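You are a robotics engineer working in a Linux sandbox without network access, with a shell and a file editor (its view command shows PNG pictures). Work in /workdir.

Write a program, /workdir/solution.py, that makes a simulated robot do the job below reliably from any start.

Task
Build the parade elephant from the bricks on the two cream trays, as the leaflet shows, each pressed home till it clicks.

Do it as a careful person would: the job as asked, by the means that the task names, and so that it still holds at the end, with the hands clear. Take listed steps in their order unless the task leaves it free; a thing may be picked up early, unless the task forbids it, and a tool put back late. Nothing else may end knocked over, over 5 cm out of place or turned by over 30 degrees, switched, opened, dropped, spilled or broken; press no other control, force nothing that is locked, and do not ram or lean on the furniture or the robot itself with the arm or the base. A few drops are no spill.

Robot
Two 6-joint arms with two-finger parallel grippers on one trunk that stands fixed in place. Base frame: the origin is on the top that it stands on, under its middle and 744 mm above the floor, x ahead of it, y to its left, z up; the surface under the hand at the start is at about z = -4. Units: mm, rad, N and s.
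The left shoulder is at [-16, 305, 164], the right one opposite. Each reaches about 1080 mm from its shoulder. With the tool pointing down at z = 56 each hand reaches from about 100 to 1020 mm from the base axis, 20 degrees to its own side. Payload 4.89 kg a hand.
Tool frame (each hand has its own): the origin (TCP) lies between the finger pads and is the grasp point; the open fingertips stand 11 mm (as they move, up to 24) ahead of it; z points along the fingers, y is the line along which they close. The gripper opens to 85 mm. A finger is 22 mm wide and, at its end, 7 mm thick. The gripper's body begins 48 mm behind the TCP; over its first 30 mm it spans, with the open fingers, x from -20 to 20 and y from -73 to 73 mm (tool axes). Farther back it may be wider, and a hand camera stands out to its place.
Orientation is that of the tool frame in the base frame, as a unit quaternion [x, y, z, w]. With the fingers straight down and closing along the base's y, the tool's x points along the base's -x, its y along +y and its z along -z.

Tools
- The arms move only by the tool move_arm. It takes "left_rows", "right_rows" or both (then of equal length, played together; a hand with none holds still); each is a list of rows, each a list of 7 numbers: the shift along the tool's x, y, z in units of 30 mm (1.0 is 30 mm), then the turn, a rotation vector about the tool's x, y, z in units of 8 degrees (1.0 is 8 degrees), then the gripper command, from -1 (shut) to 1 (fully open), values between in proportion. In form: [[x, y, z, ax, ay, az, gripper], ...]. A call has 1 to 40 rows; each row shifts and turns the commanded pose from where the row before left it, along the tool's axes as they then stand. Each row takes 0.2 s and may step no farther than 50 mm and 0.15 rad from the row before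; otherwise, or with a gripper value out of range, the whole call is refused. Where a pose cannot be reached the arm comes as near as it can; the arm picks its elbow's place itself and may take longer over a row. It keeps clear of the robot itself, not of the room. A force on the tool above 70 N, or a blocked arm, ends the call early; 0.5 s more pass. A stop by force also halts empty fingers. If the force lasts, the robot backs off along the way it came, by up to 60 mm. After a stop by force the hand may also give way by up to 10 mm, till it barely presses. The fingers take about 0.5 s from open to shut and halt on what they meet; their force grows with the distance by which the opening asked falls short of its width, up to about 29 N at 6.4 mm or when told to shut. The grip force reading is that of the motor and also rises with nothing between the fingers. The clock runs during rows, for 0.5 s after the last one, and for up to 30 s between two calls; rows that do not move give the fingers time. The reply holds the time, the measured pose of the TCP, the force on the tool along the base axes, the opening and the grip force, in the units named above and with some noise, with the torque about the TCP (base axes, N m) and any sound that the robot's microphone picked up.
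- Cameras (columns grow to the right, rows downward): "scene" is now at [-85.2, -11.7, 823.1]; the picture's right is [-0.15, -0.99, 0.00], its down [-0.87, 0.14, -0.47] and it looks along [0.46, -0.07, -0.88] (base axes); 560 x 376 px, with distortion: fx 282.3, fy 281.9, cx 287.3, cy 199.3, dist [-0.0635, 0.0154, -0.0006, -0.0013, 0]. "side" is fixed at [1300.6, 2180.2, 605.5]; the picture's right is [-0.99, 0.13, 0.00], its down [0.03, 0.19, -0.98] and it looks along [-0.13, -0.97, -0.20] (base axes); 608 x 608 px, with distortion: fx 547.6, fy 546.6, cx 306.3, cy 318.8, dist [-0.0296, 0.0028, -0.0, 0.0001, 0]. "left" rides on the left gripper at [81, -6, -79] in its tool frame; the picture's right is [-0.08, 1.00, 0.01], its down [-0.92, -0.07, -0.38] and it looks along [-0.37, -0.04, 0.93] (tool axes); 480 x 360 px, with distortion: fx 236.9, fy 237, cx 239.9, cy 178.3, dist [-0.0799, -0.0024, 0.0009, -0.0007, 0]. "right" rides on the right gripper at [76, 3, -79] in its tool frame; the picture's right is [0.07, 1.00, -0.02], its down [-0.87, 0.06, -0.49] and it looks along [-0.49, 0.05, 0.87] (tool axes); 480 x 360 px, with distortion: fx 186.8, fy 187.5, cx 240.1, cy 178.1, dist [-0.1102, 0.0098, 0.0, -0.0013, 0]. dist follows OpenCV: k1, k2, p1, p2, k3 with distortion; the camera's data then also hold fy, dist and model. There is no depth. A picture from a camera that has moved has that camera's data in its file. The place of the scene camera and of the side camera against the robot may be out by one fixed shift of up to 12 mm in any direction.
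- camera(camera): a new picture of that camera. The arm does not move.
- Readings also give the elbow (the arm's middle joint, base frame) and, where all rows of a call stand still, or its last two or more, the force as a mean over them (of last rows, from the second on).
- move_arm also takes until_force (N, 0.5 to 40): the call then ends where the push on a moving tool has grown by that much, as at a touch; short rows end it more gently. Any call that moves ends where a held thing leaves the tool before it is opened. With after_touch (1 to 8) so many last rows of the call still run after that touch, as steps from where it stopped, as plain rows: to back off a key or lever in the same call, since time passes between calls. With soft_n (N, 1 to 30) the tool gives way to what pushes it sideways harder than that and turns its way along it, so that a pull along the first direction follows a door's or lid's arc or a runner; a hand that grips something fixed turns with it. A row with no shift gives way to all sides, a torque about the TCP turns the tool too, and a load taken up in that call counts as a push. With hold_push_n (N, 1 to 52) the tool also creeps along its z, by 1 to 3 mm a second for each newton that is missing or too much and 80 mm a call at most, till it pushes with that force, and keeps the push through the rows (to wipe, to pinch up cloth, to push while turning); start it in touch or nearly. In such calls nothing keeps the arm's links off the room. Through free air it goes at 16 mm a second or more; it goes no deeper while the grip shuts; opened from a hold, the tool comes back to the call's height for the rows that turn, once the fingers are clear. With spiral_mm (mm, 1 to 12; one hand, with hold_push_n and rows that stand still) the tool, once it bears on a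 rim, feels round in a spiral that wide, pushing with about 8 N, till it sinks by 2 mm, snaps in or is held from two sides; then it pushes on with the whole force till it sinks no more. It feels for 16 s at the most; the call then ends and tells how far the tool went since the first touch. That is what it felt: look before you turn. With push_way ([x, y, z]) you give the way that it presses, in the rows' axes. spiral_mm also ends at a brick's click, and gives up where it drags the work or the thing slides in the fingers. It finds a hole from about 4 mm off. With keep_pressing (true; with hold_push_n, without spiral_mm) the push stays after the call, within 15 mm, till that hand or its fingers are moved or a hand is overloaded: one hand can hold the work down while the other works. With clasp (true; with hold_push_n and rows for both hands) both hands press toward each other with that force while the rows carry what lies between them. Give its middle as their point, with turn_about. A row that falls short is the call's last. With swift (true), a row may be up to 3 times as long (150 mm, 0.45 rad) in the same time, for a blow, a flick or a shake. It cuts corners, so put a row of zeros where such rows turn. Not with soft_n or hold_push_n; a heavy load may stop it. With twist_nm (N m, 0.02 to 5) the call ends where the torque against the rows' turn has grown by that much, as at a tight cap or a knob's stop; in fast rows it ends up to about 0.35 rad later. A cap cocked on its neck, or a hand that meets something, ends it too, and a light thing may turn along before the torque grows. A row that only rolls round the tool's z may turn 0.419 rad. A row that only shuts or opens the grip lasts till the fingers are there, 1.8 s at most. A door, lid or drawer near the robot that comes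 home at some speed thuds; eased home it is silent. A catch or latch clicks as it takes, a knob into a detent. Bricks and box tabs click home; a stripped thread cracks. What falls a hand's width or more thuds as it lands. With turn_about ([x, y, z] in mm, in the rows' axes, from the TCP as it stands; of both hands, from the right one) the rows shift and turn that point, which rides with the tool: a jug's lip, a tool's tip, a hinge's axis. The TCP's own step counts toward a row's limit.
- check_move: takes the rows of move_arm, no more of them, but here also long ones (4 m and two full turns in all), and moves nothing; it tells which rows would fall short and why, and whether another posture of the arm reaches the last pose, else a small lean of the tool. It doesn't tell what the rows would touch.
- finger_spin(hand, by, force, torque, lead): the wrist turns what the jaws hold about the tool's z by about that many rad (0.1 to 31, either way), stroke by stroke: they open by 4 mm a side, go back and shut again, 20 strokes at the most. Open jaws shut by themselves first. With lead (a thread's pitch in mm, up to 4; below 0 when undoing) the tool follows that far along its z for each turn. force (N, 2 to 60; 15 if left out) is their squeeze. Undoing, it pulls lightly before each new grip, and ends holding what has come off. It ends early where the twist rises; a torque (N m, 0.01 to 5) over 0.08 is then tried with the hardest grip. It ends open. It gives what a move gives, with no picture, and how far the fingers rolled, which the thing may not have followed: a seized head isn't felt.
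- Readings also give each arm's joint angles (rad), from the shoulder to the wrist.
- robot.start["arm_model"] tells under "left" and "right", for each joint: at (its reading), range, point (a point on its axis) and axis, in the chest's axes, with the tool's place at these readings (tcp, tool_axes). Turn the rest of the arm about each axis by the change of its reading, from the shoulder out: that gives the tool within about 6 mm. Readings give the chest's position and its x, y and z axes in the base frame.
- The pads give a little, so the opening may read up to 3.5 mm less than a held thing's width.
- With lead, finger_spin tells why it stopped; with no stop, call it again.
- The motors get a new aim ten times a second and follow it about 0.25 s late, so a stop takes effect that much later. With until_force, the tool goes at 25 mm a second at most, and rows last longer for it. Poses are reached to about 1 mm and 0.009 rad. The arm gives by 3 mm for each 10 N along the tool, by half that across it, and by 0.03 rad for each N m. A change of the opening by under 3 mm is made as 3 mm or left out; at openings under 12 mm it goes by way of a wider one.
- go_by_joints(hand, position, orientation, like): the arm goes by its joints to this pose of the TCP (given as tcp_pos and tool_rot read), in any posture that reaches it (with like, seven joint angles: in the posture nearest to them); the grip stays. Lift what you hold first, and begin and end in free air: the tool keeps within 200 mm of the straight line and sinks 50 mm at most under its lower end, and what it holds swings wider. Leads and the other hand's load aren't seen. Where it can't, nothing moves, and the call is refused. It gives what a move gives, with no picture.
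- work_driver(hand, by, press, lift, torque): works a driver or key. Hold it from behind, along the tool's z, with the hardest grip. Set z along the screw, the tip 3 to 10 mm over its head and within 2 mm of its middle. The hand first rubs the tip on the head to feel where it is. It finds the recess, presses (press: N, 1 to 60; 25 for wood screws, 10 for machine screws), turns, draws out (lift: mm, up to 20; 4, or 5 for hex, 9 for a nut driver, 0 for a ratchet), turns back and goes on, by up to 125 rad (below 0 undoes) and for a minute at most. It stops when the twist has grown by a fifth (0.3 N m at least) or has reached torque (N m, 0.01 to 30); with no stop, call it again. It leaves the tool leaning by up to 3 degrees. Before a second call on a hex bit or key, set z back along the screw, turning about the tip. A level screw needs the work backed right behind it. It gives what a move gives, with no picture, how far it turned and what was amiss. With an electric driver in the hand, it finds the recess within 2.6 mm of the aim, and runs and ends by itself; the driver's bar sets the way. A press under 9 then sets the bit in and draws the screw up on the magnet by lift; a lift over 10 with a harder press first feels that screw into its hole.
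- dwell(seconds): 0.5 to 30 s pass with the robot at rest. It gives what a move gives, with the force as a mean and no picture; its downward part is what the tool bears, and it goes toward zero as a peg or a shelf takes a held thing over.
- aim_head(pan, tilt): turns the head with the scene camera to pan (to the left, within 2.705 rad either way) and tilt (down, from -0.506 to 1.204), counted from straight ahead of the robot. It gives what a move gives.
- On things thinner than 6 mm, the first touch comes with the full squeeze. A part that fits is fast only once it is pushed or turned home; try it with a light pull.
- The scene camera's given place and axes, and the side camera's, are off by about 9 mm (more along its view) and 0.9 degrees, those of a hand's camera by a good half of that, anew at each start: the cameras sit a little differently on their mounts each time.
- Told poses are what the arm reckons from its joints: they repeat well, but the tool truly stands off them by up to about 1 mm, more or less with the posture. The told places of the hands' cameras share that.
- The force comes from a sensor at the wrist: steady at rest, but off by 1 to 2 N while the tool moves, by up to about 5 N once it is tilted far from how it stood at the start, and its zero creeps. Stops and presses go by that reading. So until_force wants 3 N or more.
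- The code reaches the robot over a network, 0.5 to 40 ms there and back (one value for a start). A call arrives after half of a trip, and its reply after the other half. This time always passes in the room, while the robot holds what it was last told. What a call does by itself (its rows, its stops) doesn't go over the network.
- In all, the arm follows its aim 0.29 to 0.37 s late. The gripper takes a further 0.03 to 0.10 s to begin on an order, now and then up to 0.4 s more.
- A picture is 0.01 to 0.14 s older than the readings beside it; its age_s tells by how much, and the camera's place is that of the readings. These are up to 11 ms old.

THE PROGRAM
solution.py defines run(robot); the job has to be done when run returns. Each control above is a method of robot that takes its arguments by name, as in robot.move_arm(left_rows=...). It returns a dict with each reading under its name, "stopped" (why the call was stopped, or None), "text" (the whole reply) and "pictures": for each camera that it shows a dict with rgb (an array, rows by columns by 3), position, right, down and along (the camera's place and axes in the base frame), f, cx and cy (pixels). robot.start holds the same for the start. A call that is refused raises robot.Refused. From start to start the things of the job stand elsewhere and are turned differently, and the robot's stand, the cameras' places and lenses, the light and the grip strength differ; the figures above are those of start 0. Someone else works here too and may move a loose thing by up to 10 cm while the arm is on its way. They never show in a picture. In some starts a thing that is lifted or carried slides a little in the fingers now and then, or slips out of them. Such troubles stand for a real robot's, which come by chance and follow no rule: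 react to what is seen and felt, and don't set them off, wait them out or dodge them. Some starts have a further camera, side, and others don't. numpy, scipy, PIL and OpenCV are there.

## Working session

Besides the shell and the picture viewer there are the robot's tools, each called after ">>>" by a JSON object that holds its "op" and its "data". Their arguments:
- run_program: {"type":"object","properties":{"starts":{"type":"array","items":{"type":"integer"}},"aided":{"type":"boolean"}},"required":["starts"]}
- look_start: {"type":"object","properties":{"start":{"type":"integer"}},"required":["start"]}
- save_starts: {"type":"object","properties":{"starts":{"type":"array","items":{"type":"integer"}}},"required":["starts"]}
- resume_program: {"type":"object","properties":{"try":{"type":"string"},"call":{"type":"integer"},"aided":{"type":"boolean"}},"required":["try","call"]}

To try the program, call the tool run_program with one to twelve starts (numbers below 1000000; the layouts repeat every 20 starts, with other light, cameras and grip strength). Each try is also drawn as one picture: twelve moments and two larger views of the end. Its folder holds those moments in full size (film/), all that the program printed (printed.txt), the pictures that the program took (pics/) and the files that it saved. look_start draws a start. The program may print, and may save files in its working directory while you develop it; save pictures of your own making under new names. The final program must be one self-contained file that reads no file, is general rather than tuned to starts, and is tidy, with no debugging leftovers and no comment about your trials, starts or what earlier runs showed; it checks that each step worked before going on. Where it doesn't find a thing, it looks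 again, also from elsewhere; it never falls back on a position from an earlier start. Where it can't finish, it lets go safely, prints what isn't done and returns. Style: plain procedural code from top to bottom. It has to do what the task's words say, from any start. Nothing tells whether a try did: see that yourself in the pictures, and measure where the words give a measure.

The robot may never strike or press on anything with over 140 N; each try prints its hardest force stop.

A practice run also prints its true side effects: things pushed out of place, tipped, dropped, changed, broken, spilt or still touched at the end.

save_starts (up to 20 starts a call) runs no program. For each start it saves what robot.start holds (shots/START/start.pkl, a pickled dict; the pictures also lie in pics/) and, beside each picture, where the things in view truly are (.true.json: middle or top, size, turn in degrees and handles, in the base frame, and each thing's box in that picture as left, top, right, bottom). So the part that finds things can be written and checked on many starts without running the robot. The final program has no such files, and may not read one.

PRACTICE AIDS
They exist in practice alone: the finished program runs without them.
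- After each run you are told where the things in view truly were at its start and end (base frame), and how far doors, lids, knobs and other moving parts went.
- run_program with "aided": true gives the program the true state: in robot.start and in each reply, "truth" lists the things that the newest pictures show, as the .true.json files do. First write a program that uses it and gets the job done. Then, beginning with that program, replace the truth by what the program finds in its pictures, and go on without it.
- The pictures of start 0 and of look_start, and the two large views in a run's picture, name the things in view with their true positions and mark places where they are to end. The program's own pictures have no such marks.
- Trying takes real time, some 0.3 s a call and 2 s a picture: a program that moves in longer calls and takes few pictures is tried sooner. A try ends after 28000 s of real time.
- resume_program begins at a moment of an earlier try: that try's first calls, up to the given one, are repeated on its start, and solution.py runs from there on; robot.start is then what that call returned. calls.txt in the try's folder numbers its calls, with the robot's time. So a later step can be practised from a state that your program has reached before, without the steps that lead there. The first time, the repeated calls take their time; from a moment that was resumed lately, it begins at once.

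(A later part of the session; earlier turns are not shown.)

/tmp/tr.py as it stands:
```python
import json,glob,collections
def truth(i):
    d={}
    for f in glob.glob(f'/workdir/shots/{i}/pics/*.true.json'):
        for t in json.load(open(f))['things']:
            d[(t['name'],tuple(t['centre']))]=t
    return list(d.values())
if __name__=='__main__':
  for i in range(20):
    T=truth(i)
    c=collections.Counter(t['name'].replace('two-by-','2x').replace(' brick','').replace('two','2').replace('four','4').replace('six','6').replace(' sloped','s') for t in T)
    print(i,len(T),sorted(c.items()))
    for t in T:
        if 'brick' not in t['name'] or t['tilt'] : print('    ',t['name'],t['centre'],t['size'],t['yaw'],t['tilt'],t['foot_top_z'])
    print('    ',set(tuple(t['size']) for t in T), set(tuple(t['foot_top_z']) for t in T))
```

```bash
mkdir -p /workdir/dev && cd /workdir/dev && cp /tmp/tr.py . && cat > geo.py <<'E'
import numpy as np, cv2
from scipy.spatial.transform import Rotation as Rot
def camK(p): return np.array([[p['f'],0,p['cx']],[0,p.get('fy',p['f']),p['cy']],[0,0,1.]])
def camR(p): return np.array([p['right'],p['down'],p['along']],float).T
def rays(p,uv):
    uv=np.asarray(uv,float).reshape(-1,1,2)
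    n=cv2.undistortPointsIter(uv,camK(p),np.array(p['dist'],float),None,None,(3,50,1e-9)).reshape(-1,2)
    return np.c_[n,np.ones(len(n))]@camR(p).T
def onz(p,uv,z):
    d=rays(p,uv); o=np.array(p['position'])
    return o+d*((z-o[2])/d[:,2])[:,None]
def proj(p,X):
    X=np.asarray(X,float).reshape(-1,3)
    c=(X-np.array(p['position']))@camR(p)
    return cv2.projectPoints(c,np.zeros(3),np.zeros(3),camK(p),np.array(p['dist'],float))[0].reshape(-1,2)
E
python3 -c "
from geo import *
import pickle
s=pickle.load(open('../shots/0/start.pkl','rb'))
p=s['pictures']['scene']
b=onz(p,[[236,158],[351,143]],-4); print(b,np.linalg.norm(b[0]-b[1]))
for z in (150,180,200,220,240):
    t=onz(p,[[219,70],[353,56]],z); print(t,np.linalg.norm(t[0]-t[1]))
cv2.imwrite('/tmp/a.png',cv2.resize(p['rgb'][40:170,200:370,::-1],None,fx=6,fy=6,interpolation=cv2.INTER_CUBIC))
for i in range(20):
    s=pickle.load(open(f'../shots/{i}/start.pkl','rb'))
    out=[]
    for h in ('left','right'):
        p=s['pictures'][h]; R=Rot.from_quat(s[h+'_tool_rot']).as_matrix()
        out.append((np.round(R.T@(p['position']-s[h+'_tcp_pos'])),np.round(R.T@p['along'],2),np.round(R.T@p['right'],2),p['dist'][:2]))
    print(i,s['pictures']['scene']['position'],s.get('head pan, tilt'),*out[0],*out[1])
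"
```

```text
[[ 540.98813505   78.0231639    -4.        ]
 [ 544.67601691 -349.9566213    -4.        ]] 427.99567406366367
[[ 828.91756572   96.97435663  150.        ]
 [ 834.11341256 -406.33885382  150.        ]] 503.34002884416503
[[ 788.17543681   92.13075137  180.        ]
 [ 793.13970527 -388.74983939  180.        ]] 480.9062138607674
[[ 761.01401753   88.9016812   200.        ]
 [ 765.82390041 -377.02382976  200.        ]] 465.9503372051689
[[ 733.85259826   85.67261103  220.        ]
 [ 738.50809555 -365.29782014  220.        ]] 450.99446054957053
[[ 706.69117898   82.44354086  240.        ]
 [ 711.19229069 -353.57181052  240.        ]] 436.03858389397203
0 [-85.2 -11.7 823.1] [-0.154, 1.086] [ 82.  -6. -79.] [-0.38 -0.04  0.93] [-0.08  1.    0.01] [-0.0799 -0.0024] [ 77.   4. -79.] [-0.49  0.05  0.87] [ 0.07  1.   -0.02] [-0.1102  0.0098]
1 [-84.7  -4.4 822.9] [-0.058, 1.089] [ 77.  -4. -76.] [-0.46 -0.    0.89] [-0.03  1.   -0.02] [-0.0809  0.0284] [ 80.   6. -76.] [-0.39  0.    0.92] [-0.07  1.   -0.03] [-0.1138  0.0135]
2 [ 665.7 1299.5  563.4] None [ 76.  -4. -74.] [-0.41  0.04  0.91] [ 0.09  1.   -0.01] [-0.1036  0.0046] [ 80.   5. -80.] [-0.4   0.03  0.92] [-0.05  1.   -0.05] [-0.0763  0.0189]
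3 [ 68.7 879.4 503.7] None [ 76.  -6. -76.] [-0.41 -0.02  0.91] [0.05 1.   0.04] [-0.1366  0.03  ] [ 80.   7. -79.] [-0.41 -0.02  0.91] [-0.08  1.   -0.01] [-0.118   0.0259]
4 [-86.4   2.9 821.5] [0.04, 1.108] [ 84.   2. -81.] [-0.37  0.01  0.93] [-0.01  1.   -0.02] [-0.1393  0.022 ] [ 79.   7. -80.] [-0.43 -0.05  0.9 ] [-0.04  1.    0.04] [-0.0846  0.0222]
5 [-82.7 -30.5 830. ] [-0.375, 0.998] [ 78.   6. -77.] [-0.5   0.06  0.86] [-0.05  0.99 -0.09] [-0.1203  0.0377] [ 79.   2. -81.] [-0.44 -0.01  0.9 ] [0.04 1.   0.03] [-0.0866  0.0052]
6 [-88.5   4.9 820. ] [0.068, 1.129] [ 84.  -1. -81.] [-0.49 -0.02  0.87] [0.06 1.   0.06] [-0.1299  0.0325] [ 80.  -5. -78.] [-0.37  0.02  0.93] [ 0.04  1.   -0.01] [-0.098   0.0204]
7 [-77.   13.8 831. ] [0.164, 0.988] [ 85.  -3. -78.] [-0.39  0.04  0.92] [-0.06  1.   -0.07] [-0.1103  0.0211] [ 82.   3. -75.] [-0.47  0.05  0.88] [ 0.01  1.   -0.05] [-0.0736  0.0302]
8 [ 959.6 2046.6 1015.4] None [ 86.   3. -77.] [-0.37  0.05  0.93] [ 0.06  1.   -0.03] [-0.0928  0.0266] [ 78.   6. -79.] [-0.42 -0.04  0.91] [-0.07  1.    0.01] [-0.0955  0.0252]
9 [-88.   -8.9 820.6] [-0.122, 1.119] [ 79.  -0. -80.] [-0.48  0.04  0.87] [-0.03  1.   -0.07] [-0.0736  0.0141] [ 87.   1. -81.] [-0.37 -0.02  0.93] [-0.06  1.   -0.  ] [-0.1128  0.0313]
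10 [-83.9  12.9 824.5] [0.168, 1.068] [ 80.  -2. -80.] [-0.42  0.05  0.9 ] [ 0.04  1.   -0.03] [-0.0712  0.0071] [ 80.  -3. -81.] [-0.47  0.06  0.88] [ 0.05  1.   -0.04] [-0.1176  0.0293]
11 [-82.7  -1.  824.5] [-0.012, 1.066] [ 83.  -1. -79.] [-0.48 -0.06  0.87] [0.   1.   0.07] [-0.1048  0.0227] [ 84.  -4. -76.] [-0.45  0.02  0.89] [ 0.    1.   -0.03] [-0.1167  0.0386]
12 [-85.3  20.5 824.6] [0.269, 1.065] [ 83.   3. -75.] [-0.49  0.01  0.87] [-0.04  1.   -0.04] [-0.1356  0.0287] [ 81.   4. -76.] [-0.46 -0.05  0.89] [0.03 1.   0.07] [-0.1196  0.0421]
13 [-95.6 -13.1 815.6] [-0.201, 1.192] [ 79.  -0. -79.] [-0.48  0.06  0.88] [ 0.01  1.   -0.07] [-0.1027  0.0504] [ 83.   0. -76.] [-0.42 -0.03  0.91] [-0.08  1.   -0.01] [-0.0797  0.0084]
14 [-79.9  -7.3 827.4] [-0.093, 1.031] [ 84.  -5. -81.] [-0.37  0.02  0.93] [-0.02  1.   -0.03] [-0.1357  0.0306] [ 82.   1. -77.] [-0.48 -0.05  0.88] [-0.11  0.99 -0.  ] [-0.1387  0.0359]
15 [-87.   -9.2 821.4] [-0.126, 1.108] [ 78.  -3. -75.] [-0.46 -0.06  0.89] [-0.07  1.    0.04] [-0.1203  0.0261] [ 81.   5. -80.] [-0.48 -0.02  0.88] [0.06 1.   0.05] [-0.1217  0.0163]
16 [-92.1 -15.1 818.4] [-0.218, 1.152] [ 82.   6. -75.] [-0.44 -0.02  0.9 ] [0.04 1.   0.04] [-0.1036  0.0174] [ 79.   7. -76.] [-0.4   0.07  0.91] [-0.    1.   -0.07] [-0.0651  0.009 ]
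17 [-91.8  10.1 817.8] [0.147, 1.159] [ 82.  -2. -76.] [-0.49 -0.01  0.87] [0.03 1.   0.03] [-0.105   0.0142] [ 86.  -2. -81.] [-0.47 -0.01  0.88] [-0.09  1.   -0.03] [-0.076   0.0202]
18 [ 196.6 1096.2  896. ] None [ 78.  -6. -75.] [-0.49 -0.04  0.87] [0.05 1.   0.07] [-0.1334  0.0182] [ 78.  -1. -76.] [-0.49 -0.06  0.87] [-0.05  1.    0.04] [-0.1145  0.0259]
19 [-87.  -10.  821.5] [-0.136, 1.108] [ 79.  -6. -78.] [-0.41 -0.02  0.91] [-0.02  1.    0.01] [-0.0903  0.037 ] [ 86.   5. -81.] [-0.37  0.07  0.93] [ 0.04  1.   -0.05] [-0.0747  0.023 ]
```

View /tmp/a.png

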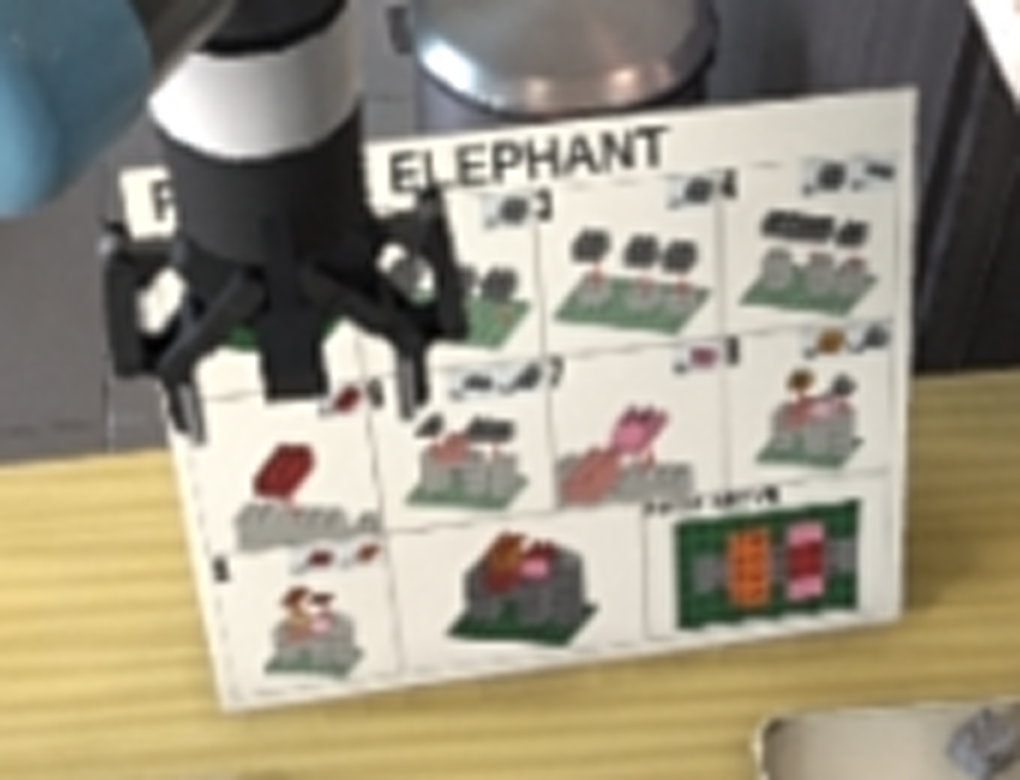

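```bash
cd /workdir && cat > dev/base.py <<'E'
import numpy as np, cv2, pickle
from scipy.spatial.transform import Rotation as Rot
DOWN=np.diag([-1.,1,-1])
S={}
LOG=[]
def pose(h):
    r=S['r']; return np.array(r[h+'_tcp_pos'],float),Rot.from_quat(r[h+'_tool_rot']).as_matrix()
def Rz(a): return Rot.from_euler('z',a,degrees=True).as_matrix()
def Ry(a): return Rot.from_euler('y',a,degrees=True).as_matrix()
def Rx(a): return Rot.from_euler('x',a,degrees=True).as_matrix()
def rows_to(p0,R0,p1,R1,g,step=45,ang=0.14):
    rv=Rot.from_matrix(R0.T@R1).as_rotvec()
    n=max(1,int(np.ceil(max(np.linalg.norm(p1-p0)/step,np.linalg.norm(rv)/ang))))
    out=[]
    for i in range(n):
        R=R0@Rot.from_rotvec(rv*i/n).as_matrix()
        out.append([*map(float,R.T@(p1-p0)/n/30),*map(float,np.degrees(rv)/n/8),float(g)])
    return out
def go(robot,h,p,R,g=1,**kw):
    p0,R0=pose(h)
    rows=rows_to(p0,R0,np.array(p,float),R,g,kw.pop('step',45))
    for i in range(0,len(rows),40):
        S['r']=robot.move_arm(**{h+'_rows':rows[i:i+40]},**kw)
    q,Q=pose(h)
    print('go',h,np.round(p,1),'err',np.round(q-p,2),np.round(np.degrees(Rot.from_matrix(Q@R.T).as_rotvec()),2),S['r']['stopped'],S['r']['time'],list(S['r'].get('pictures',{})))
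def snap(robot,c,tag=''):
    r=robot.camera(camera=c); r['tag']=tag; r['cam']=c; LOG.append(r); return r['pictures'][c]
def dump():
    pickle.dump(LOG,open('log.pkl','wb'))
E
cat dev/base.py - > solution.py <<'E'
def run(robot):
    S['r']=robot.start
    print([a for a in dir(robot) if not a.startswith('_')])
    u=np.array([0.5,0,0.866]); n=np.array([-0.866,0,0.5]); b=np.array([543,-136,-4.])
    go(robot,'right',[400,-650,300],DOWN)
    print(S['r']['text'])
    go(robot,'left',[400,0,290],DOWN)
    R=Ry(-45)@DOWN
    for v in (225,135,50):
        ys=(155,52,-52,-155)
        for y in (ys if v!=135 else ys[::-1]):
            c=b+u*v+[0,y,0]+n*165
            go(robot,'left',c-R@[81,-6,-79],R)
            snap(robot,'left','leaf')
    print(LOG[-1]['text'], LOG[-1].keys())
    go(robot,'left',[380,-105,200],DOWN)
    snap(robot,'left','plate')
    go(robot,'left',[380,-105,80],DOWN)
    snap(robot,'left','plate')
    go(robot,'left',[350,170,200],DOWN)
    snap(robot,'left','tray')
    go(robot,'left',[330,130,70],DOWN)
    snap(robot,'left','tray')
    go(robot,'right',[340,-370,200],DOWN)
    snap(robot,'right','tray')
    go(robot,'right',[340,-340,70],DOWN)
    snap(robot,'right','tray')
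    dump()
E
```

```text
(no output)
```

>>> {"op": "run_program", "data": {"starts": [0], "aided": true}}

```text
start 0: the program ran to its end; ended at 27 s after 38 calls; force stops 0; side effects: none; picture: runs/002_start0/film.png
truly, at the start (base frame, mm): green base plate middle [304.0, -105.0, 1.0], turned -11.0 degrees; grey two-by-two brick middle [223.0, 271.0, 12.0], turned 7.0 degrees; grey two-by-two brick middle [436.0, 178.0, 12.0], turned 153.0 degrees; grey two-by-two brick middle [203.0, -395.0, 12.0], turned -5.0 degrees; grey two-by-two brick middle [363.0, 72.0, 12.0], turned -31.0 degrees; grey two-by-two brick middle [431.0, -382.0, 12.0], turned 32.0 degrees; grey two-by-two brick middle [341.0, 289.0, 12.0], turned -154.0 degrees; grey two-by-six brick middle [379.0, -464.0, 12.0], turned 112.0 degrees; grey two-by-two brick middle [42.0, 73.0, 8.0], turned -4.0 degrees; red two-by-four brick middle [335.0, -281.0, 12.0], turned 37.0 degrees; grey two-by-two sloped brick middle [217.0, -317.0, 12.0], turned -179.0 degrees; grey two-by-four brick middle [434.0, 263.0, 12.0], turned -174.0 degrees; pink two-by-two sloped brick middle [242.0, -434.0, 12.0], turned -135.0 degrees; pink two-by-two sloped brick middle [361.0, -352.0, 12.0], turned -4.0 degrees; grey two-by-two sloped brick middle [237.0, 131.0, 12.0], turned 128.0 degrees; yellow two-by-two brick middle [351.0, 147.0, 12.0], turned -8.0 degrees
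truly, at the end (base frame, mm): green base plate middle [304.0, -105.0, 1.0], turned -11.0 degrees; grey two-by-two brick middle [223.0, 271.0, 12.0], turned 7.0 degrees; grey two-by-two brick middle [436.0, 178.0, 12.0], turned 153.0 degrees; grey two-by-two brick middle [203.0, -395.0, 12.0], turned -5.0 degrees; grey two-by-two brick middle [363.0, 72.0, 12.0], turned -31.0 degrees; grey two-by-two brick middle [431.0, -382.0, 12.0], turned 32.0 degrees; grey two-by-two brick middle [341.0, 289.0, 12.0], turned -154.0 degrees; grey two-by-six brick middle [379.0, -464.0, 12.0], turned 112.0 degrees; grey two-by-two brick middle [42.0, 73.0, 8.0], turned -4.0 degrees; red two-by-four brick middle [335.0, -281.0, 12.0], turned 37.0 degrees; grey two-by-two sloped brick middle [217.0, -317.0, 12.0], turned -179.0 degrees; grey two-by-four brick middle [434.0, 263.0, 12.0], turned -174.0 degrees; pink two-by-two sloped brick middle [242.0, -434.0, 12.0], turned -135.0 degrees; pink two-by-two sloped brick middle [361.0, -352.0, 12.0], turned -4.0 degrees; grey two-by-two sloped brick middle [237.0, 131.0, 12.0], turned 128.0 degrees; yellow two-by-two brick middle [351.0, 147.0, 12.0], turned -8.0 degrees
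.9 -0.3  0.6] [ 0.11 -0.34 -0.11] None 1.2 []
time: 1.2
left_tcp_pos: [474.5, -13.6, 289.6]
left_tool_rot: [-0.001, 1.0, 0.0, -0.001]
left_contact_force: [0.2, 0.3, -0.1]
left_moment: [-0.05, 0.03, 0.0]
left_grip_width: 85.2
left_grip_force: 0.1
left_joint angles: [0.583, 0.227, 0.0, 1.463, 1.688, 1.571, 0.585]
left_elbow: [136.1, 361.0, 577.8]
right_tcp_pos: [399.1, -650.3, 300.6]
right_tool_rot: [0.001, 1.0, 0.001, 0.003]
right_contact_force: [-0.2, 0.1, -0.8]
right_moment: [-0.04, -0.04, -0.01]
right_grip_width: 85.2
right_grip_force: 0.0
right_joint angles: [-0.932, -0.248, 0.0, 1.902, 1.658, 1.566, -0.93]
right_elbow: [3.8, -332.0, 575.9]
right joints allow a turn about the tool's z of: [3.84, -2.094]
chest position: [0.0, 0.0, 164.0]
chest axes: [[1.0, -0.0001, 0.0], [0.0001, 1.0, 0.0], [0.0, 0.0, 1.0]]
head pan, tilt: [-0.154, 1.086]
go left [400   0 290] err [ 0.   0.2 -0.3] [ 0.   -0.11  0.11] None 2.2 []
go left [625.7  25.  274.8] err [-0.25 -0.9   0.24] [0.   0.23 0.  ] None 4.1 []
go left [625.7 -78.  274.8] err [ 0.15 -0.5   0.04] [ 0.17 -0.03  0.19] None 5.3 []
go left [ 625.7 -182.   274.8] err [-1.15  0.3  -0.16] [ 0.03 -0.28 -0.36] None 6.7 []
go left [ 625.7 -285.   274.8] err [0.25 0.5  0.44] [-0.11  0.23 -0.04] None 7.9 []
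go left [ 580.7 -285.   196.8] err [-0.05  0.3  -0.42] [ 0.02 -0.18  0.26] None 9.2 []
go left [ 580.7 -182.   196.8] err [ 0.45 -0.7   0.68] [-0.38  0.08 -0.28] None 10.4 []
go left [580.7 -78.  196.8] err [-0.45  0.4   0.28] [ 0.19  0.08 -0.17] None 11.7 []
go left [580.7  25.  196.8] err [-0.05 -0.4   0.08] [-0.09 -0.13  0.21] None 12.9 []
go left [538.2  25.  123.2] err [-0.65  0.2   0.49] [ 0.02 -0.18  0.26] None 13.9 []
go left [538.2 -78.  123.2] err [ 0.45  0.2  -1.11] [ 0.26  0.44 -0.02] None 15.1 []
go left [ 538.2 -182.   123.2] err [-0.75  0.1  -0.31] [ 0.15 -0.13 -0.06] None 16.4 []
go left [ 538.2 -285.   123.2] err [-0.55  0.1   0.89] [ 0.26 -0.18 -0.02] None 17.6 []
taken dict_keys(['stopped', 'text', 'taken', 'truth', 'pictures', 'tag', 'cam'])
go left [ 380 -105  200] err [ 0.7  0.7 -0.6] [-0.46 -0.34  0.  ] None 19.4 []
go left [ 380 -105   80] err [-1.   0.3 -0.9] [0.   0.34 0.  ] None 20.6 []
go left [350 170 200] err [ 0.7 -1.2  0.8] [-0.34  0.23  0.  ] None 22.7 []
go left [330 130  70] err [ 0.5  1.7 -0.4] [ 0.34 -0.23  0.  ] None 24.1 []
go right [ 340 -370  200] err [-1.  -0.1  0.4] [0.23 0.34 0.34] None 26.3 []
go right [ 340 -340   70] err [-0.1 -0.3  0. ] [-0.34  0.34 -0.23] None 27.5 []
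```

```bash
cd /workdir; ls runs/002_start0 runs/002_start0/*/; cat runs/002_start0/calls.txt | head -8; head -c 600 runs/002_start0/printed.txt; cd dev; python3 -c "
from geo import *
import pickle
L=pickle.load(open('../runs/002_start0/log.pkl','rb'))
ims=[r['pictures'][r['cam']]['rgb'][::-1,::-1,::-1] for r in L]
cv2.imwrite('/tmp/a.png',np.vstack([np.hstack(ims[0:4]),np.hstack(ims[4:8][::-1]),np.hstack(ims[8:12])]))
cv2.imwrite('/tmp/b.png',np.vstack([np.hstack(ims[12::2]),np.hstack(ims[13::2])]))
print(L[-3]['truth'])
"
```

```text
runs/002_start0:
calls.txt
film
film.png
log.pkl
pics
printed.txt
solution.py

runs/002_start0/film/:
00_0s.png
01_0s.png
02_5s.png
03_5s.png
04_10s.png
05_10s.png
06_16s.png
07_16s.png
08_23s.png
09_23s.png
10_27s.png
11_27s.png

runs/002_start0/pics/:
000_left.json
000_left.png
000_right.json
000_right.png
000_scene.json
000_scene.png
000_side.json
000_side.png
004_left.json
004_left.png
007_left.json
007_left.png
009_left.json
009_left.png
011_left.json
011_left.png
013_left.json
013_left.png
016_left.json
016_left.png
018_left.json
018_left.png
020_left.json
020_left.png
022_left.json
022_left.png
024_left.json
024_left.png
027_left.json
027_left.png
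029_left.json
029_left.png
031_left.json
031_left.png
033_left.json
033_left.png
036_left.json
036_left.png
038_left.json
038_left.png
040_right.json
040_right.png
042_right.json
042_right.png
1 1.2 s move_arm
2 2.2 s move_arm
3 4.1 s move_arm
4 4.1 s camera
5 5.3 s move_arm
6 5.3 s camera
7 6.7 s move_arm
8 6.7 s camera
['Refused', 'start']
go right [ 400 -650  300] err [-0.9 -0.3  0.6] [ 0.11 -0.34 -0.11] None 1.2 []
time: 1.2
left_tcp_pos: [474.5, -13.6, 289.6]
left_tool_rot: [-0.001, 1.0, 0.0, -0.001]
left_contact_force: [0.2, 0.3, -0.1]
left_moment: [-0.05, 0.03, 0.0]
left_grip_width: 85.2
left_grip_force: 0.1
left_joint angles: [0.583, 0.227, 0.0, 1.463, 1.688, 1.571, 0.585]
left_elbow: [136.1, 361.0, 577.8]
right_tcp_pos: [399.1, -650.3, 300.6]
right_tool_rot: [0.001, 1.0, 0.001, 0.003]
right_contact_force: [-0.2, 0.1, -0.8]
right_moment: [-0.04, -0.04, -0.01]
right_grip_width: 85.2
right_grip_force: 0.[{'name': 'green base plate', 'centre': [304.0, -105.0, 1.0], 'size': [160.0, 96.0, 11.0], 'yaw': -11.0, 'tilt': 0, 'foot_top_z': [-4.0, 7.0]}, {'name': 'grey two-by-two brick', 'centre': [223.0, 271.0, 12.0], 'size': [32.0, 32.0, 23.0], 'yaw': 7.0, 'tilt': 0, 'foot_top_z': [0.0, 24.0]}, {'name': 'grey two-by-two brick', 'centre': [436.0, 178.0, 12.0], 'size': [32.0, 32.0, 23.0], 'yaw': 153.0, 'tilt': 0, 'foot_top_z': [0.0, 24.0]}, {'name': 'grey two-by-two brick', 'centre': [203.0, -395.0, 12.0], 'size': [32.0, 32.0, 23.0], 'yaw': -5.0, 'tilt': 0, 'foot_top_z': [0.0, 24.0]}, {'name': 'grey two-by-two brick', 'centre': [363.0, 72.0, 12.0], 'size': [32.0, 32.0, 23.0], 'yaw': -31.0, 'tilt': 0, 'foot_top_z': [0.0, 24.0]}, {'name': 'grey two-by-two brick', 'centre': [431.0, -382.0, 12.0], 'size': [32.0, 32.0, 23.0], 'yaw': 32.0, 'tilt': 0, 'foot_top_z': [0.0, 24.0]}, {'name':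 'grey two-by-two brick', 'centre': [341.0, 289.0, 12.0], 'size': [32.0, 32.0, 23.0], 'yaw': -154.0, 'tilt': 0, 'foot_top_z': [0.0, 24.0]}, {'name': 'grey two-by-six brick', 'centre': [379.0, -464.0, 12.0], 'size': [96.0, 32.0, 23.0], 'yaw': 112.0, 'tilt': 0, 'foot_top_z': [0.0, 24.0]}, {'name': 'grey two-by-two brick', 'centre': [42.0, 73.0, 8.0], 'size': [32.0, 32.0, 23.0], 'yaw': -4.0, 'tilt': 0, 'foot_top_z': [-4.0, 20.0]}, {'name': 'red two-by-four brick', 'centre': [335.0, -281.0, 12.0], 'size': [64.0, 32.0, 23.0], 'yaw': 37.0, 'tilt': 0, 'foot_top_z': [0.0, 24.0]}, {'name': 'grey two-by-two sloped brick', 'centre': [217.0, -317.0, 12.0], 'size': [32.0, 32.0, 23.0], 'yaw': -179.0, 'tilt': 0, 'foot_top_z': [0.0, 24.0]}, {'name': 'grey two-by-four brick', 'centre': [434.0, 263.0, 12.0], 'size': [64.0, 32.0, 23.0], 'yaw': -174.0, 'tilt': 0, 'foot_top_z': [0.0, 24.0]}, {'name': 'pink two-by-two sloped brick', 'centre': [242.0, -434.0, 12.0], 'size': [32.0, 32.0, 23.0], 'yaw': -135.0, 'tilt': 0, 'foot_top_z': [0.0, 24.0]}, {'name': 'pink two-by-two sloped brick', 'centre': [361.0, -352.0, 12.0], 'size': [32.0, 32.0, 23.0], 'yaw': -4.0, 'tilt': 0, 'foot_top_z': [0.0, 24.0]}, {'name': 'grey two-by-two sloped brick', 'centre': [237.0, 131.0, 12.0], 'size': [32.0, 32.0, 23.0], 'yaw': 128.0, 'tilt': 0, 'foot_top_z': [0.0, 24.0]}, {'name': 'yellow two-by-two brick', 'centre': [351.0, 147.0, 12.0], 'size': [32.0, 32.0, 23.0], 'yaw': -8.0, 'tilt': 0, 'foot_top_z': [0.0, 24.0]}]
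```

View /tmp/a.png

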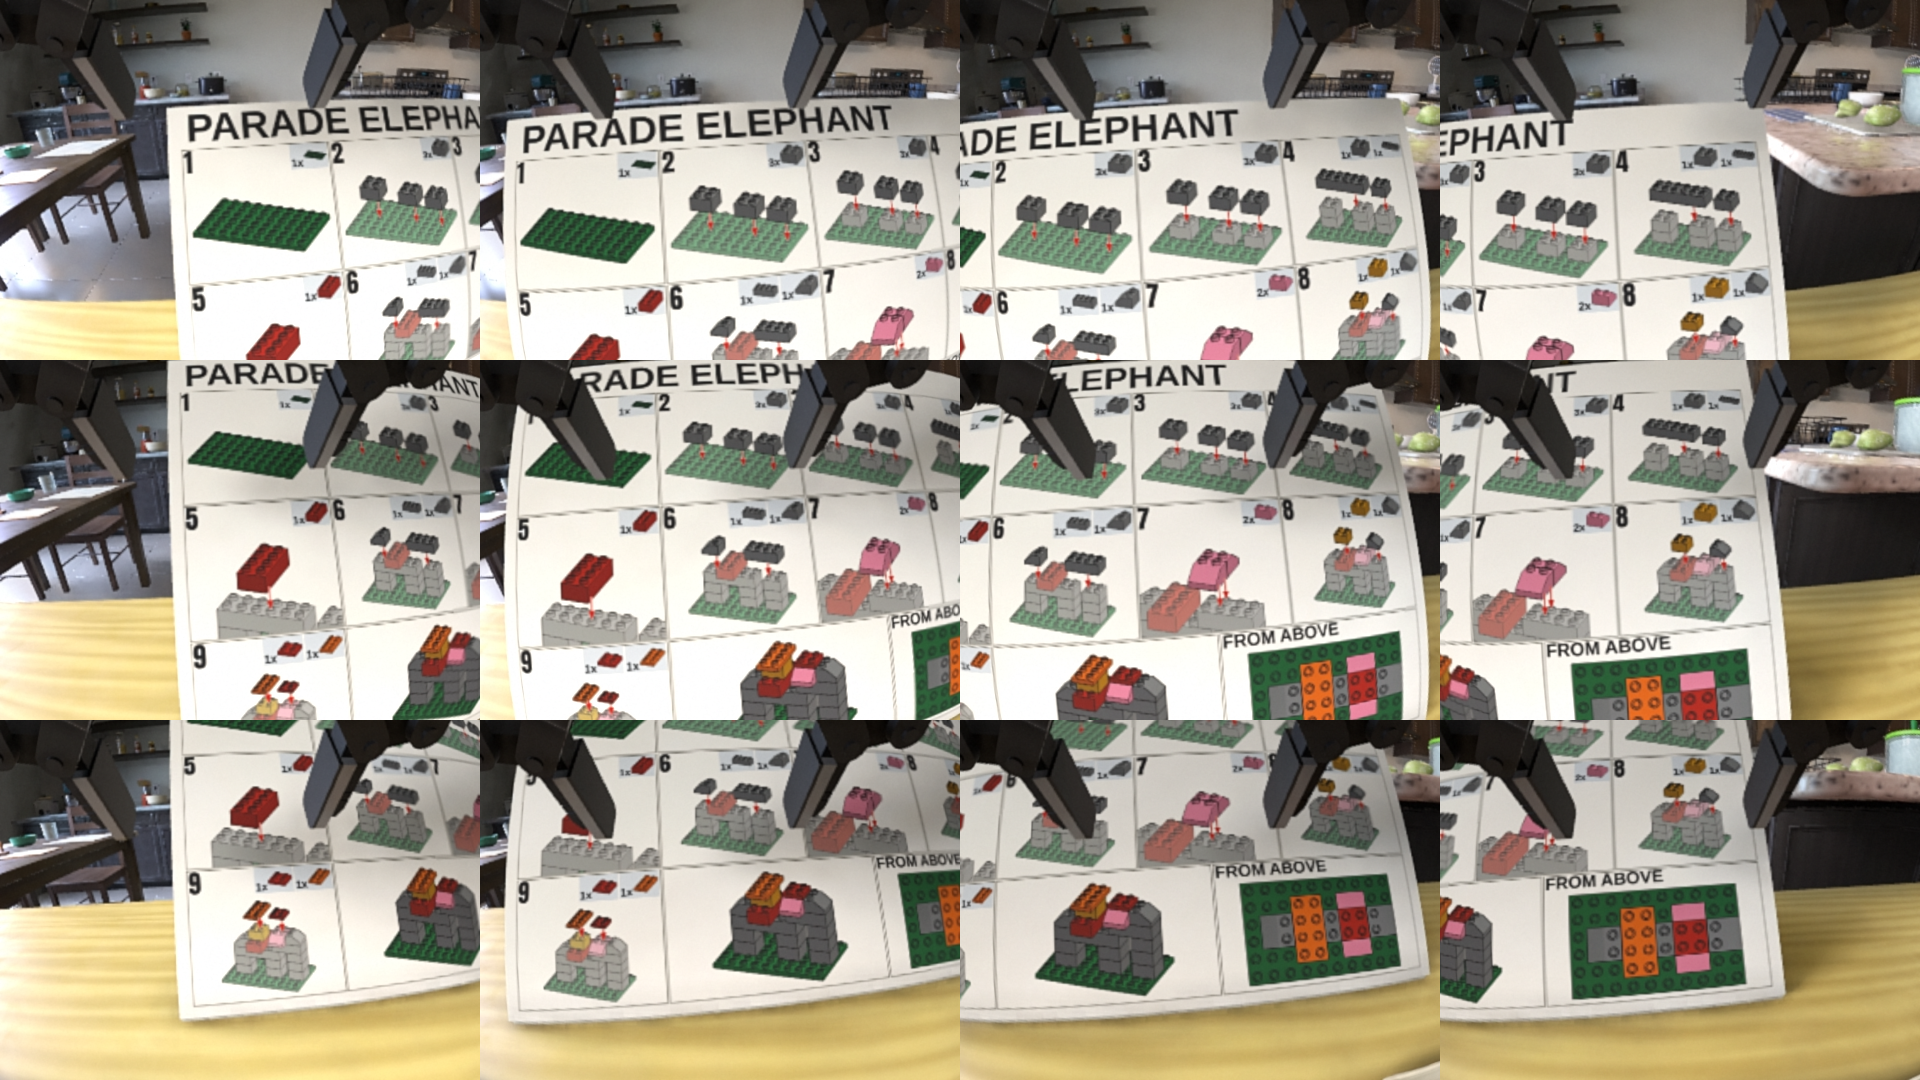

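View /tmp/b.png

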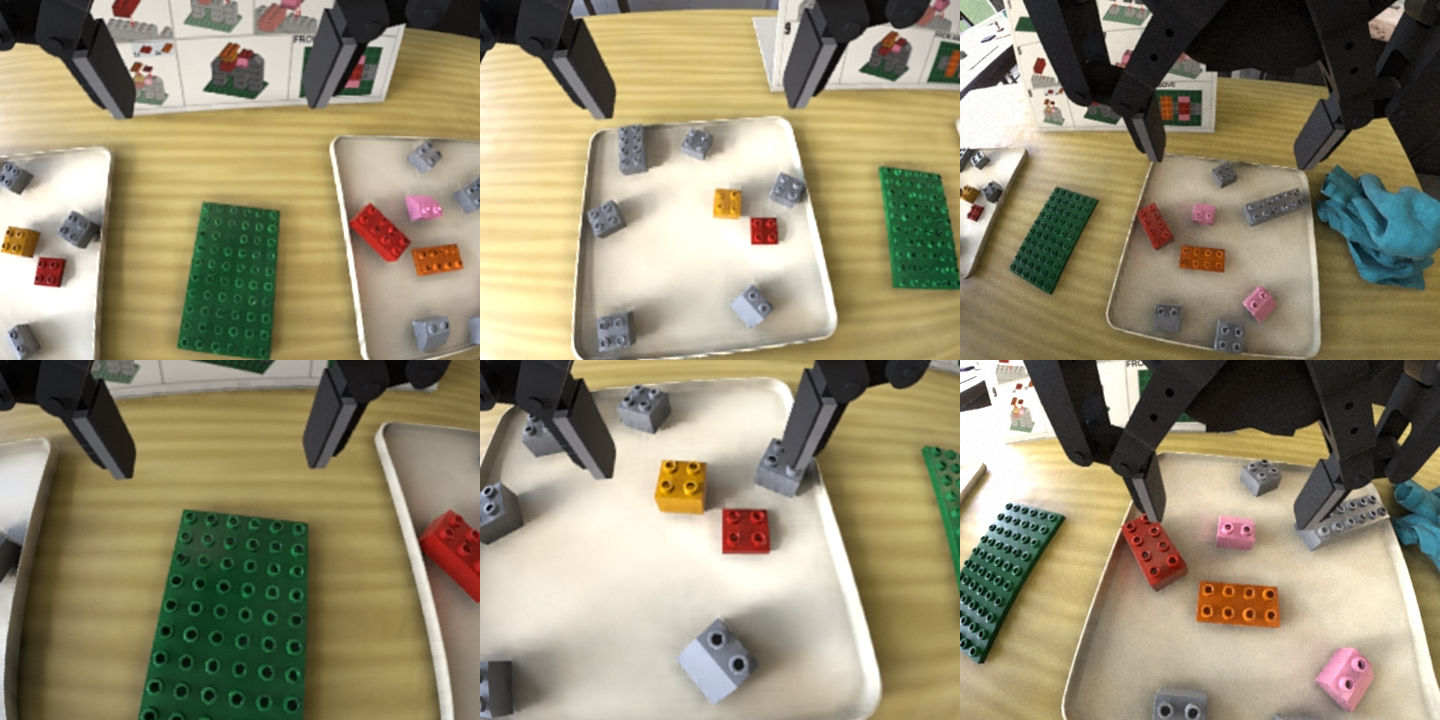

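```bash
cd /workdir/dev; python3 -c "
from geo import *
import pickle
L=pickle.load(open('../runs/002_start0/log.pkl','rb'))
u=np.array([0.5,0,0.866]); b=np.array([543,-136,-4.])
def rect(k,y0,y1,v0,v1,s=6):
    p=L[k]['pictures']['left']
    ys=np.arange(y0,y1,-1/s); vs=np.arange(v1,v0,-1/s)
    Y,V=np.meshgrid(ys,vs)
    X=b+V[...,None]*u+Y[...,None]*np.array([0,1,0])
    m=proj(p,X).reshape(*Y.shape,2).astype('f')
    return cv2.remap(p['rgb'][:,:,::-1],m[...,0],m[...,1],cv2.INTER_LANCZOS4)
ys=(155,52,-52,-155)
r1=[rect(k,y+55,y-55,175,275) for k,y in zip((0,1,2,3),ys)]
r2=[rect(k,y+55,y-55,85,185) for k,y in zip((7,6,5,4),ys)]
r3=[rect(8,210,100,0,100),rect(9,70,-40,0,100),rect(11,-85,-195,0,100)]
cv2.imwrite('/tmp/a.png',np.vstack([np.hstack(r1[1:]),np.hstack(r2[:3])]))
cv2.imwrite('/tmp/b.png',np.vstack([np.hstack([r2[3],r3[0]]),np.hstack(r3[1:])]))
"
```

```text
(no output)
```

View /tmp/a.png

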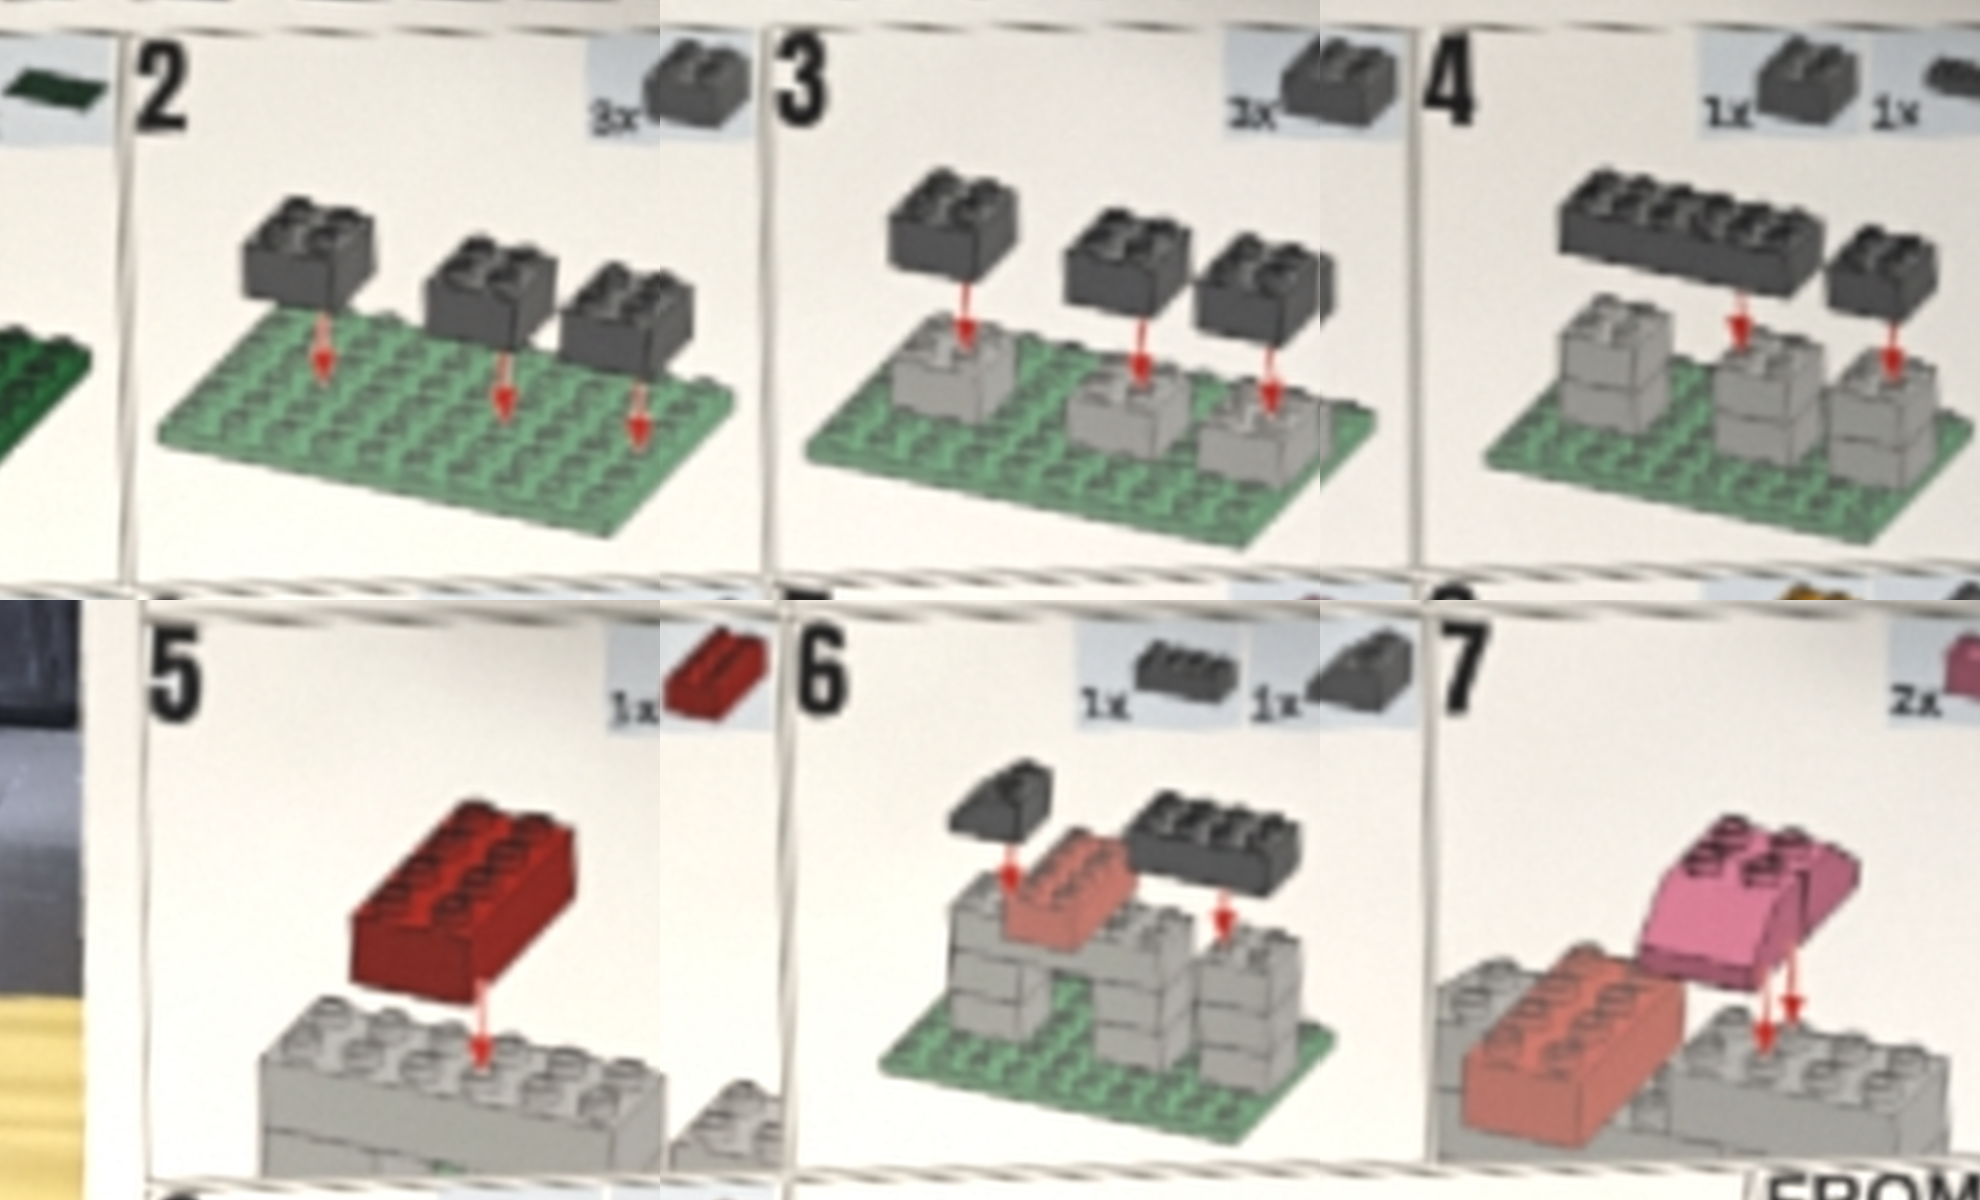

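View /tmp/b.png

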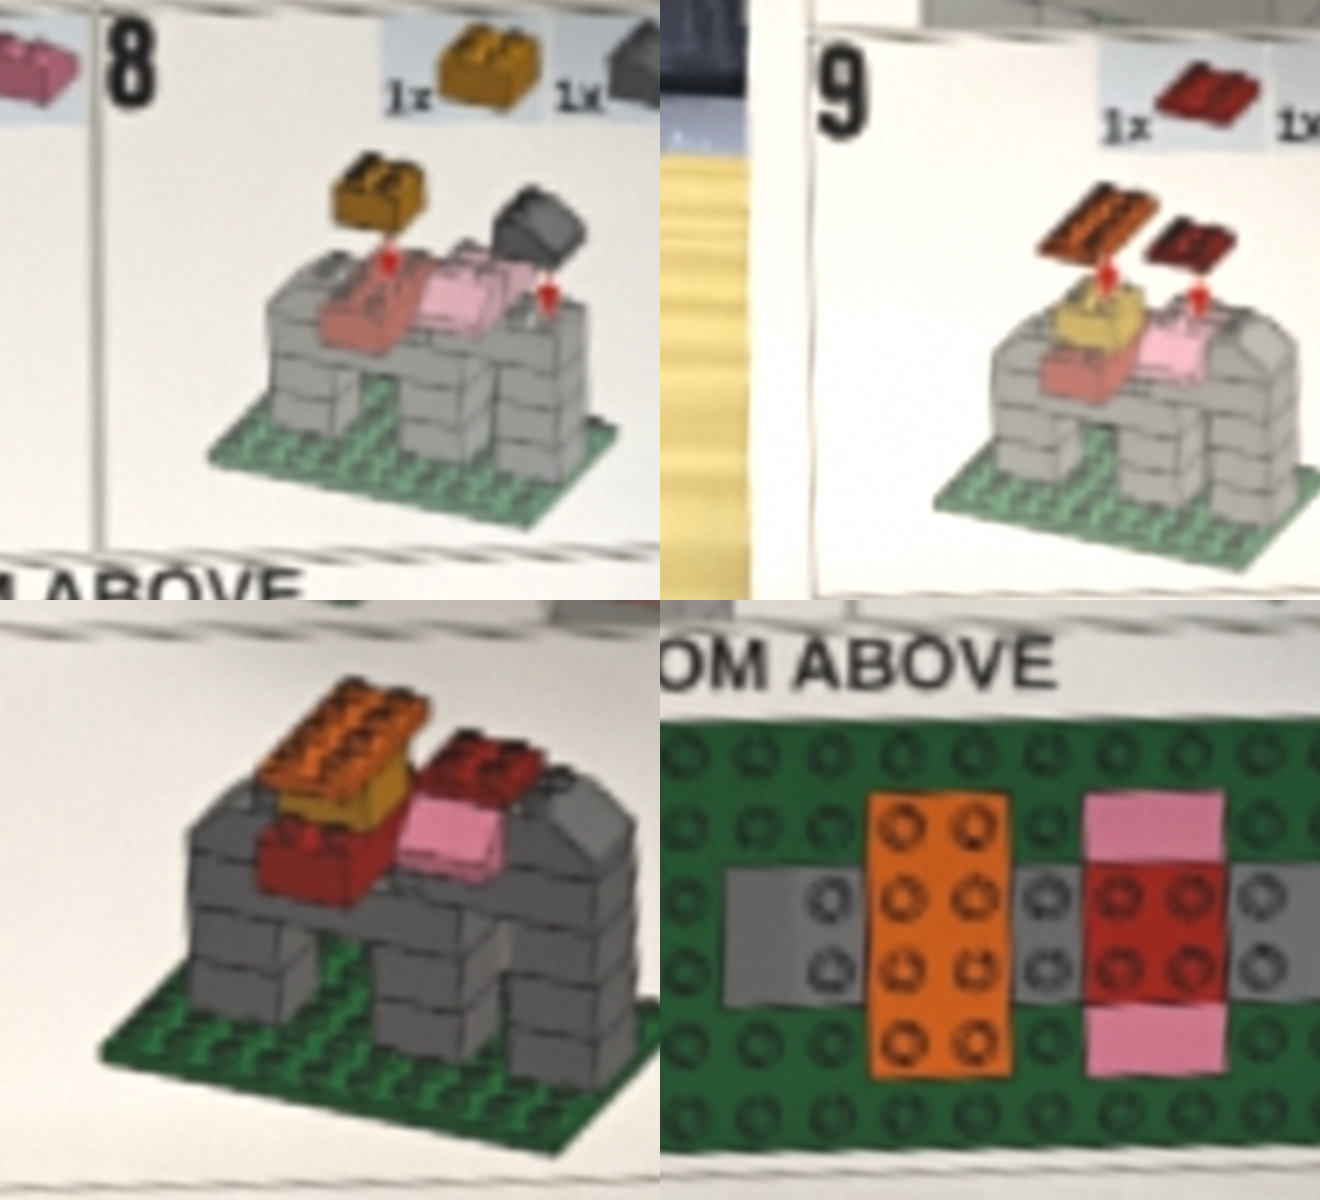

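```bash
cd /workdir && cat dev/base.py - > solution.py <<'E'
def run(robot):
    S['r']=robot.start
    go(robot,'right',[400,-650,300],DOWN)
    go(robot,'left',[400,0,290],DOWN)
    P=np.array([460,-60,60.])
    for i in range(5): go(robot,'left',P,DOWN)
    def mv(rows,**kw):
        p0,R0=pose('left')
        S['r']=r=robot.move_arm(left_rows=rows,**kw)
        p,R=pose('left')
        print('mv',np.round(np.sum(rows,0)[:3]*30,2),len(rows),kw,'->',np.round(R0.T@(p-p0),2),np.round(np.degrees(Rot.from_matrix(R0.T@R).as_rotvec()),2),p,r['left_grip_width'],r['left_contact_force'],r['stopped'],r['time'])
    for i in range(3): mv([[0,0,0,0,0,0,1]])
    mv([[0,0,0,0,0,0,1]]*5)
    for d in (0.3,0.3,0.3,-0.3,-0.3,-0.3,1,1,-1,-1,3,-3,10,-10): mv([[d/30,0,0,0,0,0,1]])
    for d in (5,-5,10,-10): mv([[0,0,d/30/5,0,0,0,1]]*5)
    for w in (85,60,45,40,36,32,15,0):
        g=w/85*2-1
        go(robot,'left',[460,-60,30],DOWN,g)
        mv([[0,0,0,0,0,0,g]]*2)
        mv([[0,0,1/30,0,0,0,g]]*30,until_force=4)
        if w==32: print(S['r']['text']); snap(robot,'left','touch')
        mv([[0,0,-10/30,0,0,0,g]])
    dump()
E
cd dev; python3 -c "
from geo import *
from tr import truth
import pickle
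ims=[]
sift=cv2.SIFT_create(contrastThreshold=0.02)
s=pickle.load(open('../shots/6/start.pkl','rb'))
up=lambda a:cv2.resize(a[:,:,::-1],None,fx=4,fy=4,interpolation=cv2.INTER_CUBIC)
ref=cv2.warpPerspective(up(s['pictures']['scene']['rgb']),cv2.getPerspectiveTransform(np.float32([[223,37],[370,47],[354,142],[228,133]])*4,np.float32([[0,0],[420,0],[420,297],[0,297]])),(420,297))
k0,d0=sift.detectAndCompute(ref,None)
for i in range(20):
    s=pickle.load(open(f'../shots/{i}/start.pkl','rb'))
    best=(0,np.zeros_like(ref))
    for c in ('scene','left','right'):
      for fy in (1,0.5):
        im=cv2.resize(up(s['pictures'][c]['rgb']),None,fx=1,fy=fy)
        k,d=sift.detectAndCompute(im,None)
        m=[a for a,b in cv2.BFMatcher().knnMatch(d0,d,k=2) if a.distance<0.8*b.distance]
        if len(m)<8: continue
        H,inl=cv2.findHomography(np.float32([k[a.trainIdx].pt for a in m]),np.float32([k0[a.queryIdx].pt for a in m]),cv2.RANSAC,4)
        if H is not None and inl.sum()>best[0]: best=(inl.sum(),cv2.warpPerspective(im,H,(420,297)))
    ims.append(best[1])
cv2.imwrite('/tmp/a.png',np.vstack([np.hstack(ims[r*4:r*4+4]) for r in range(5)]))
"
```

```text
(no output)
```

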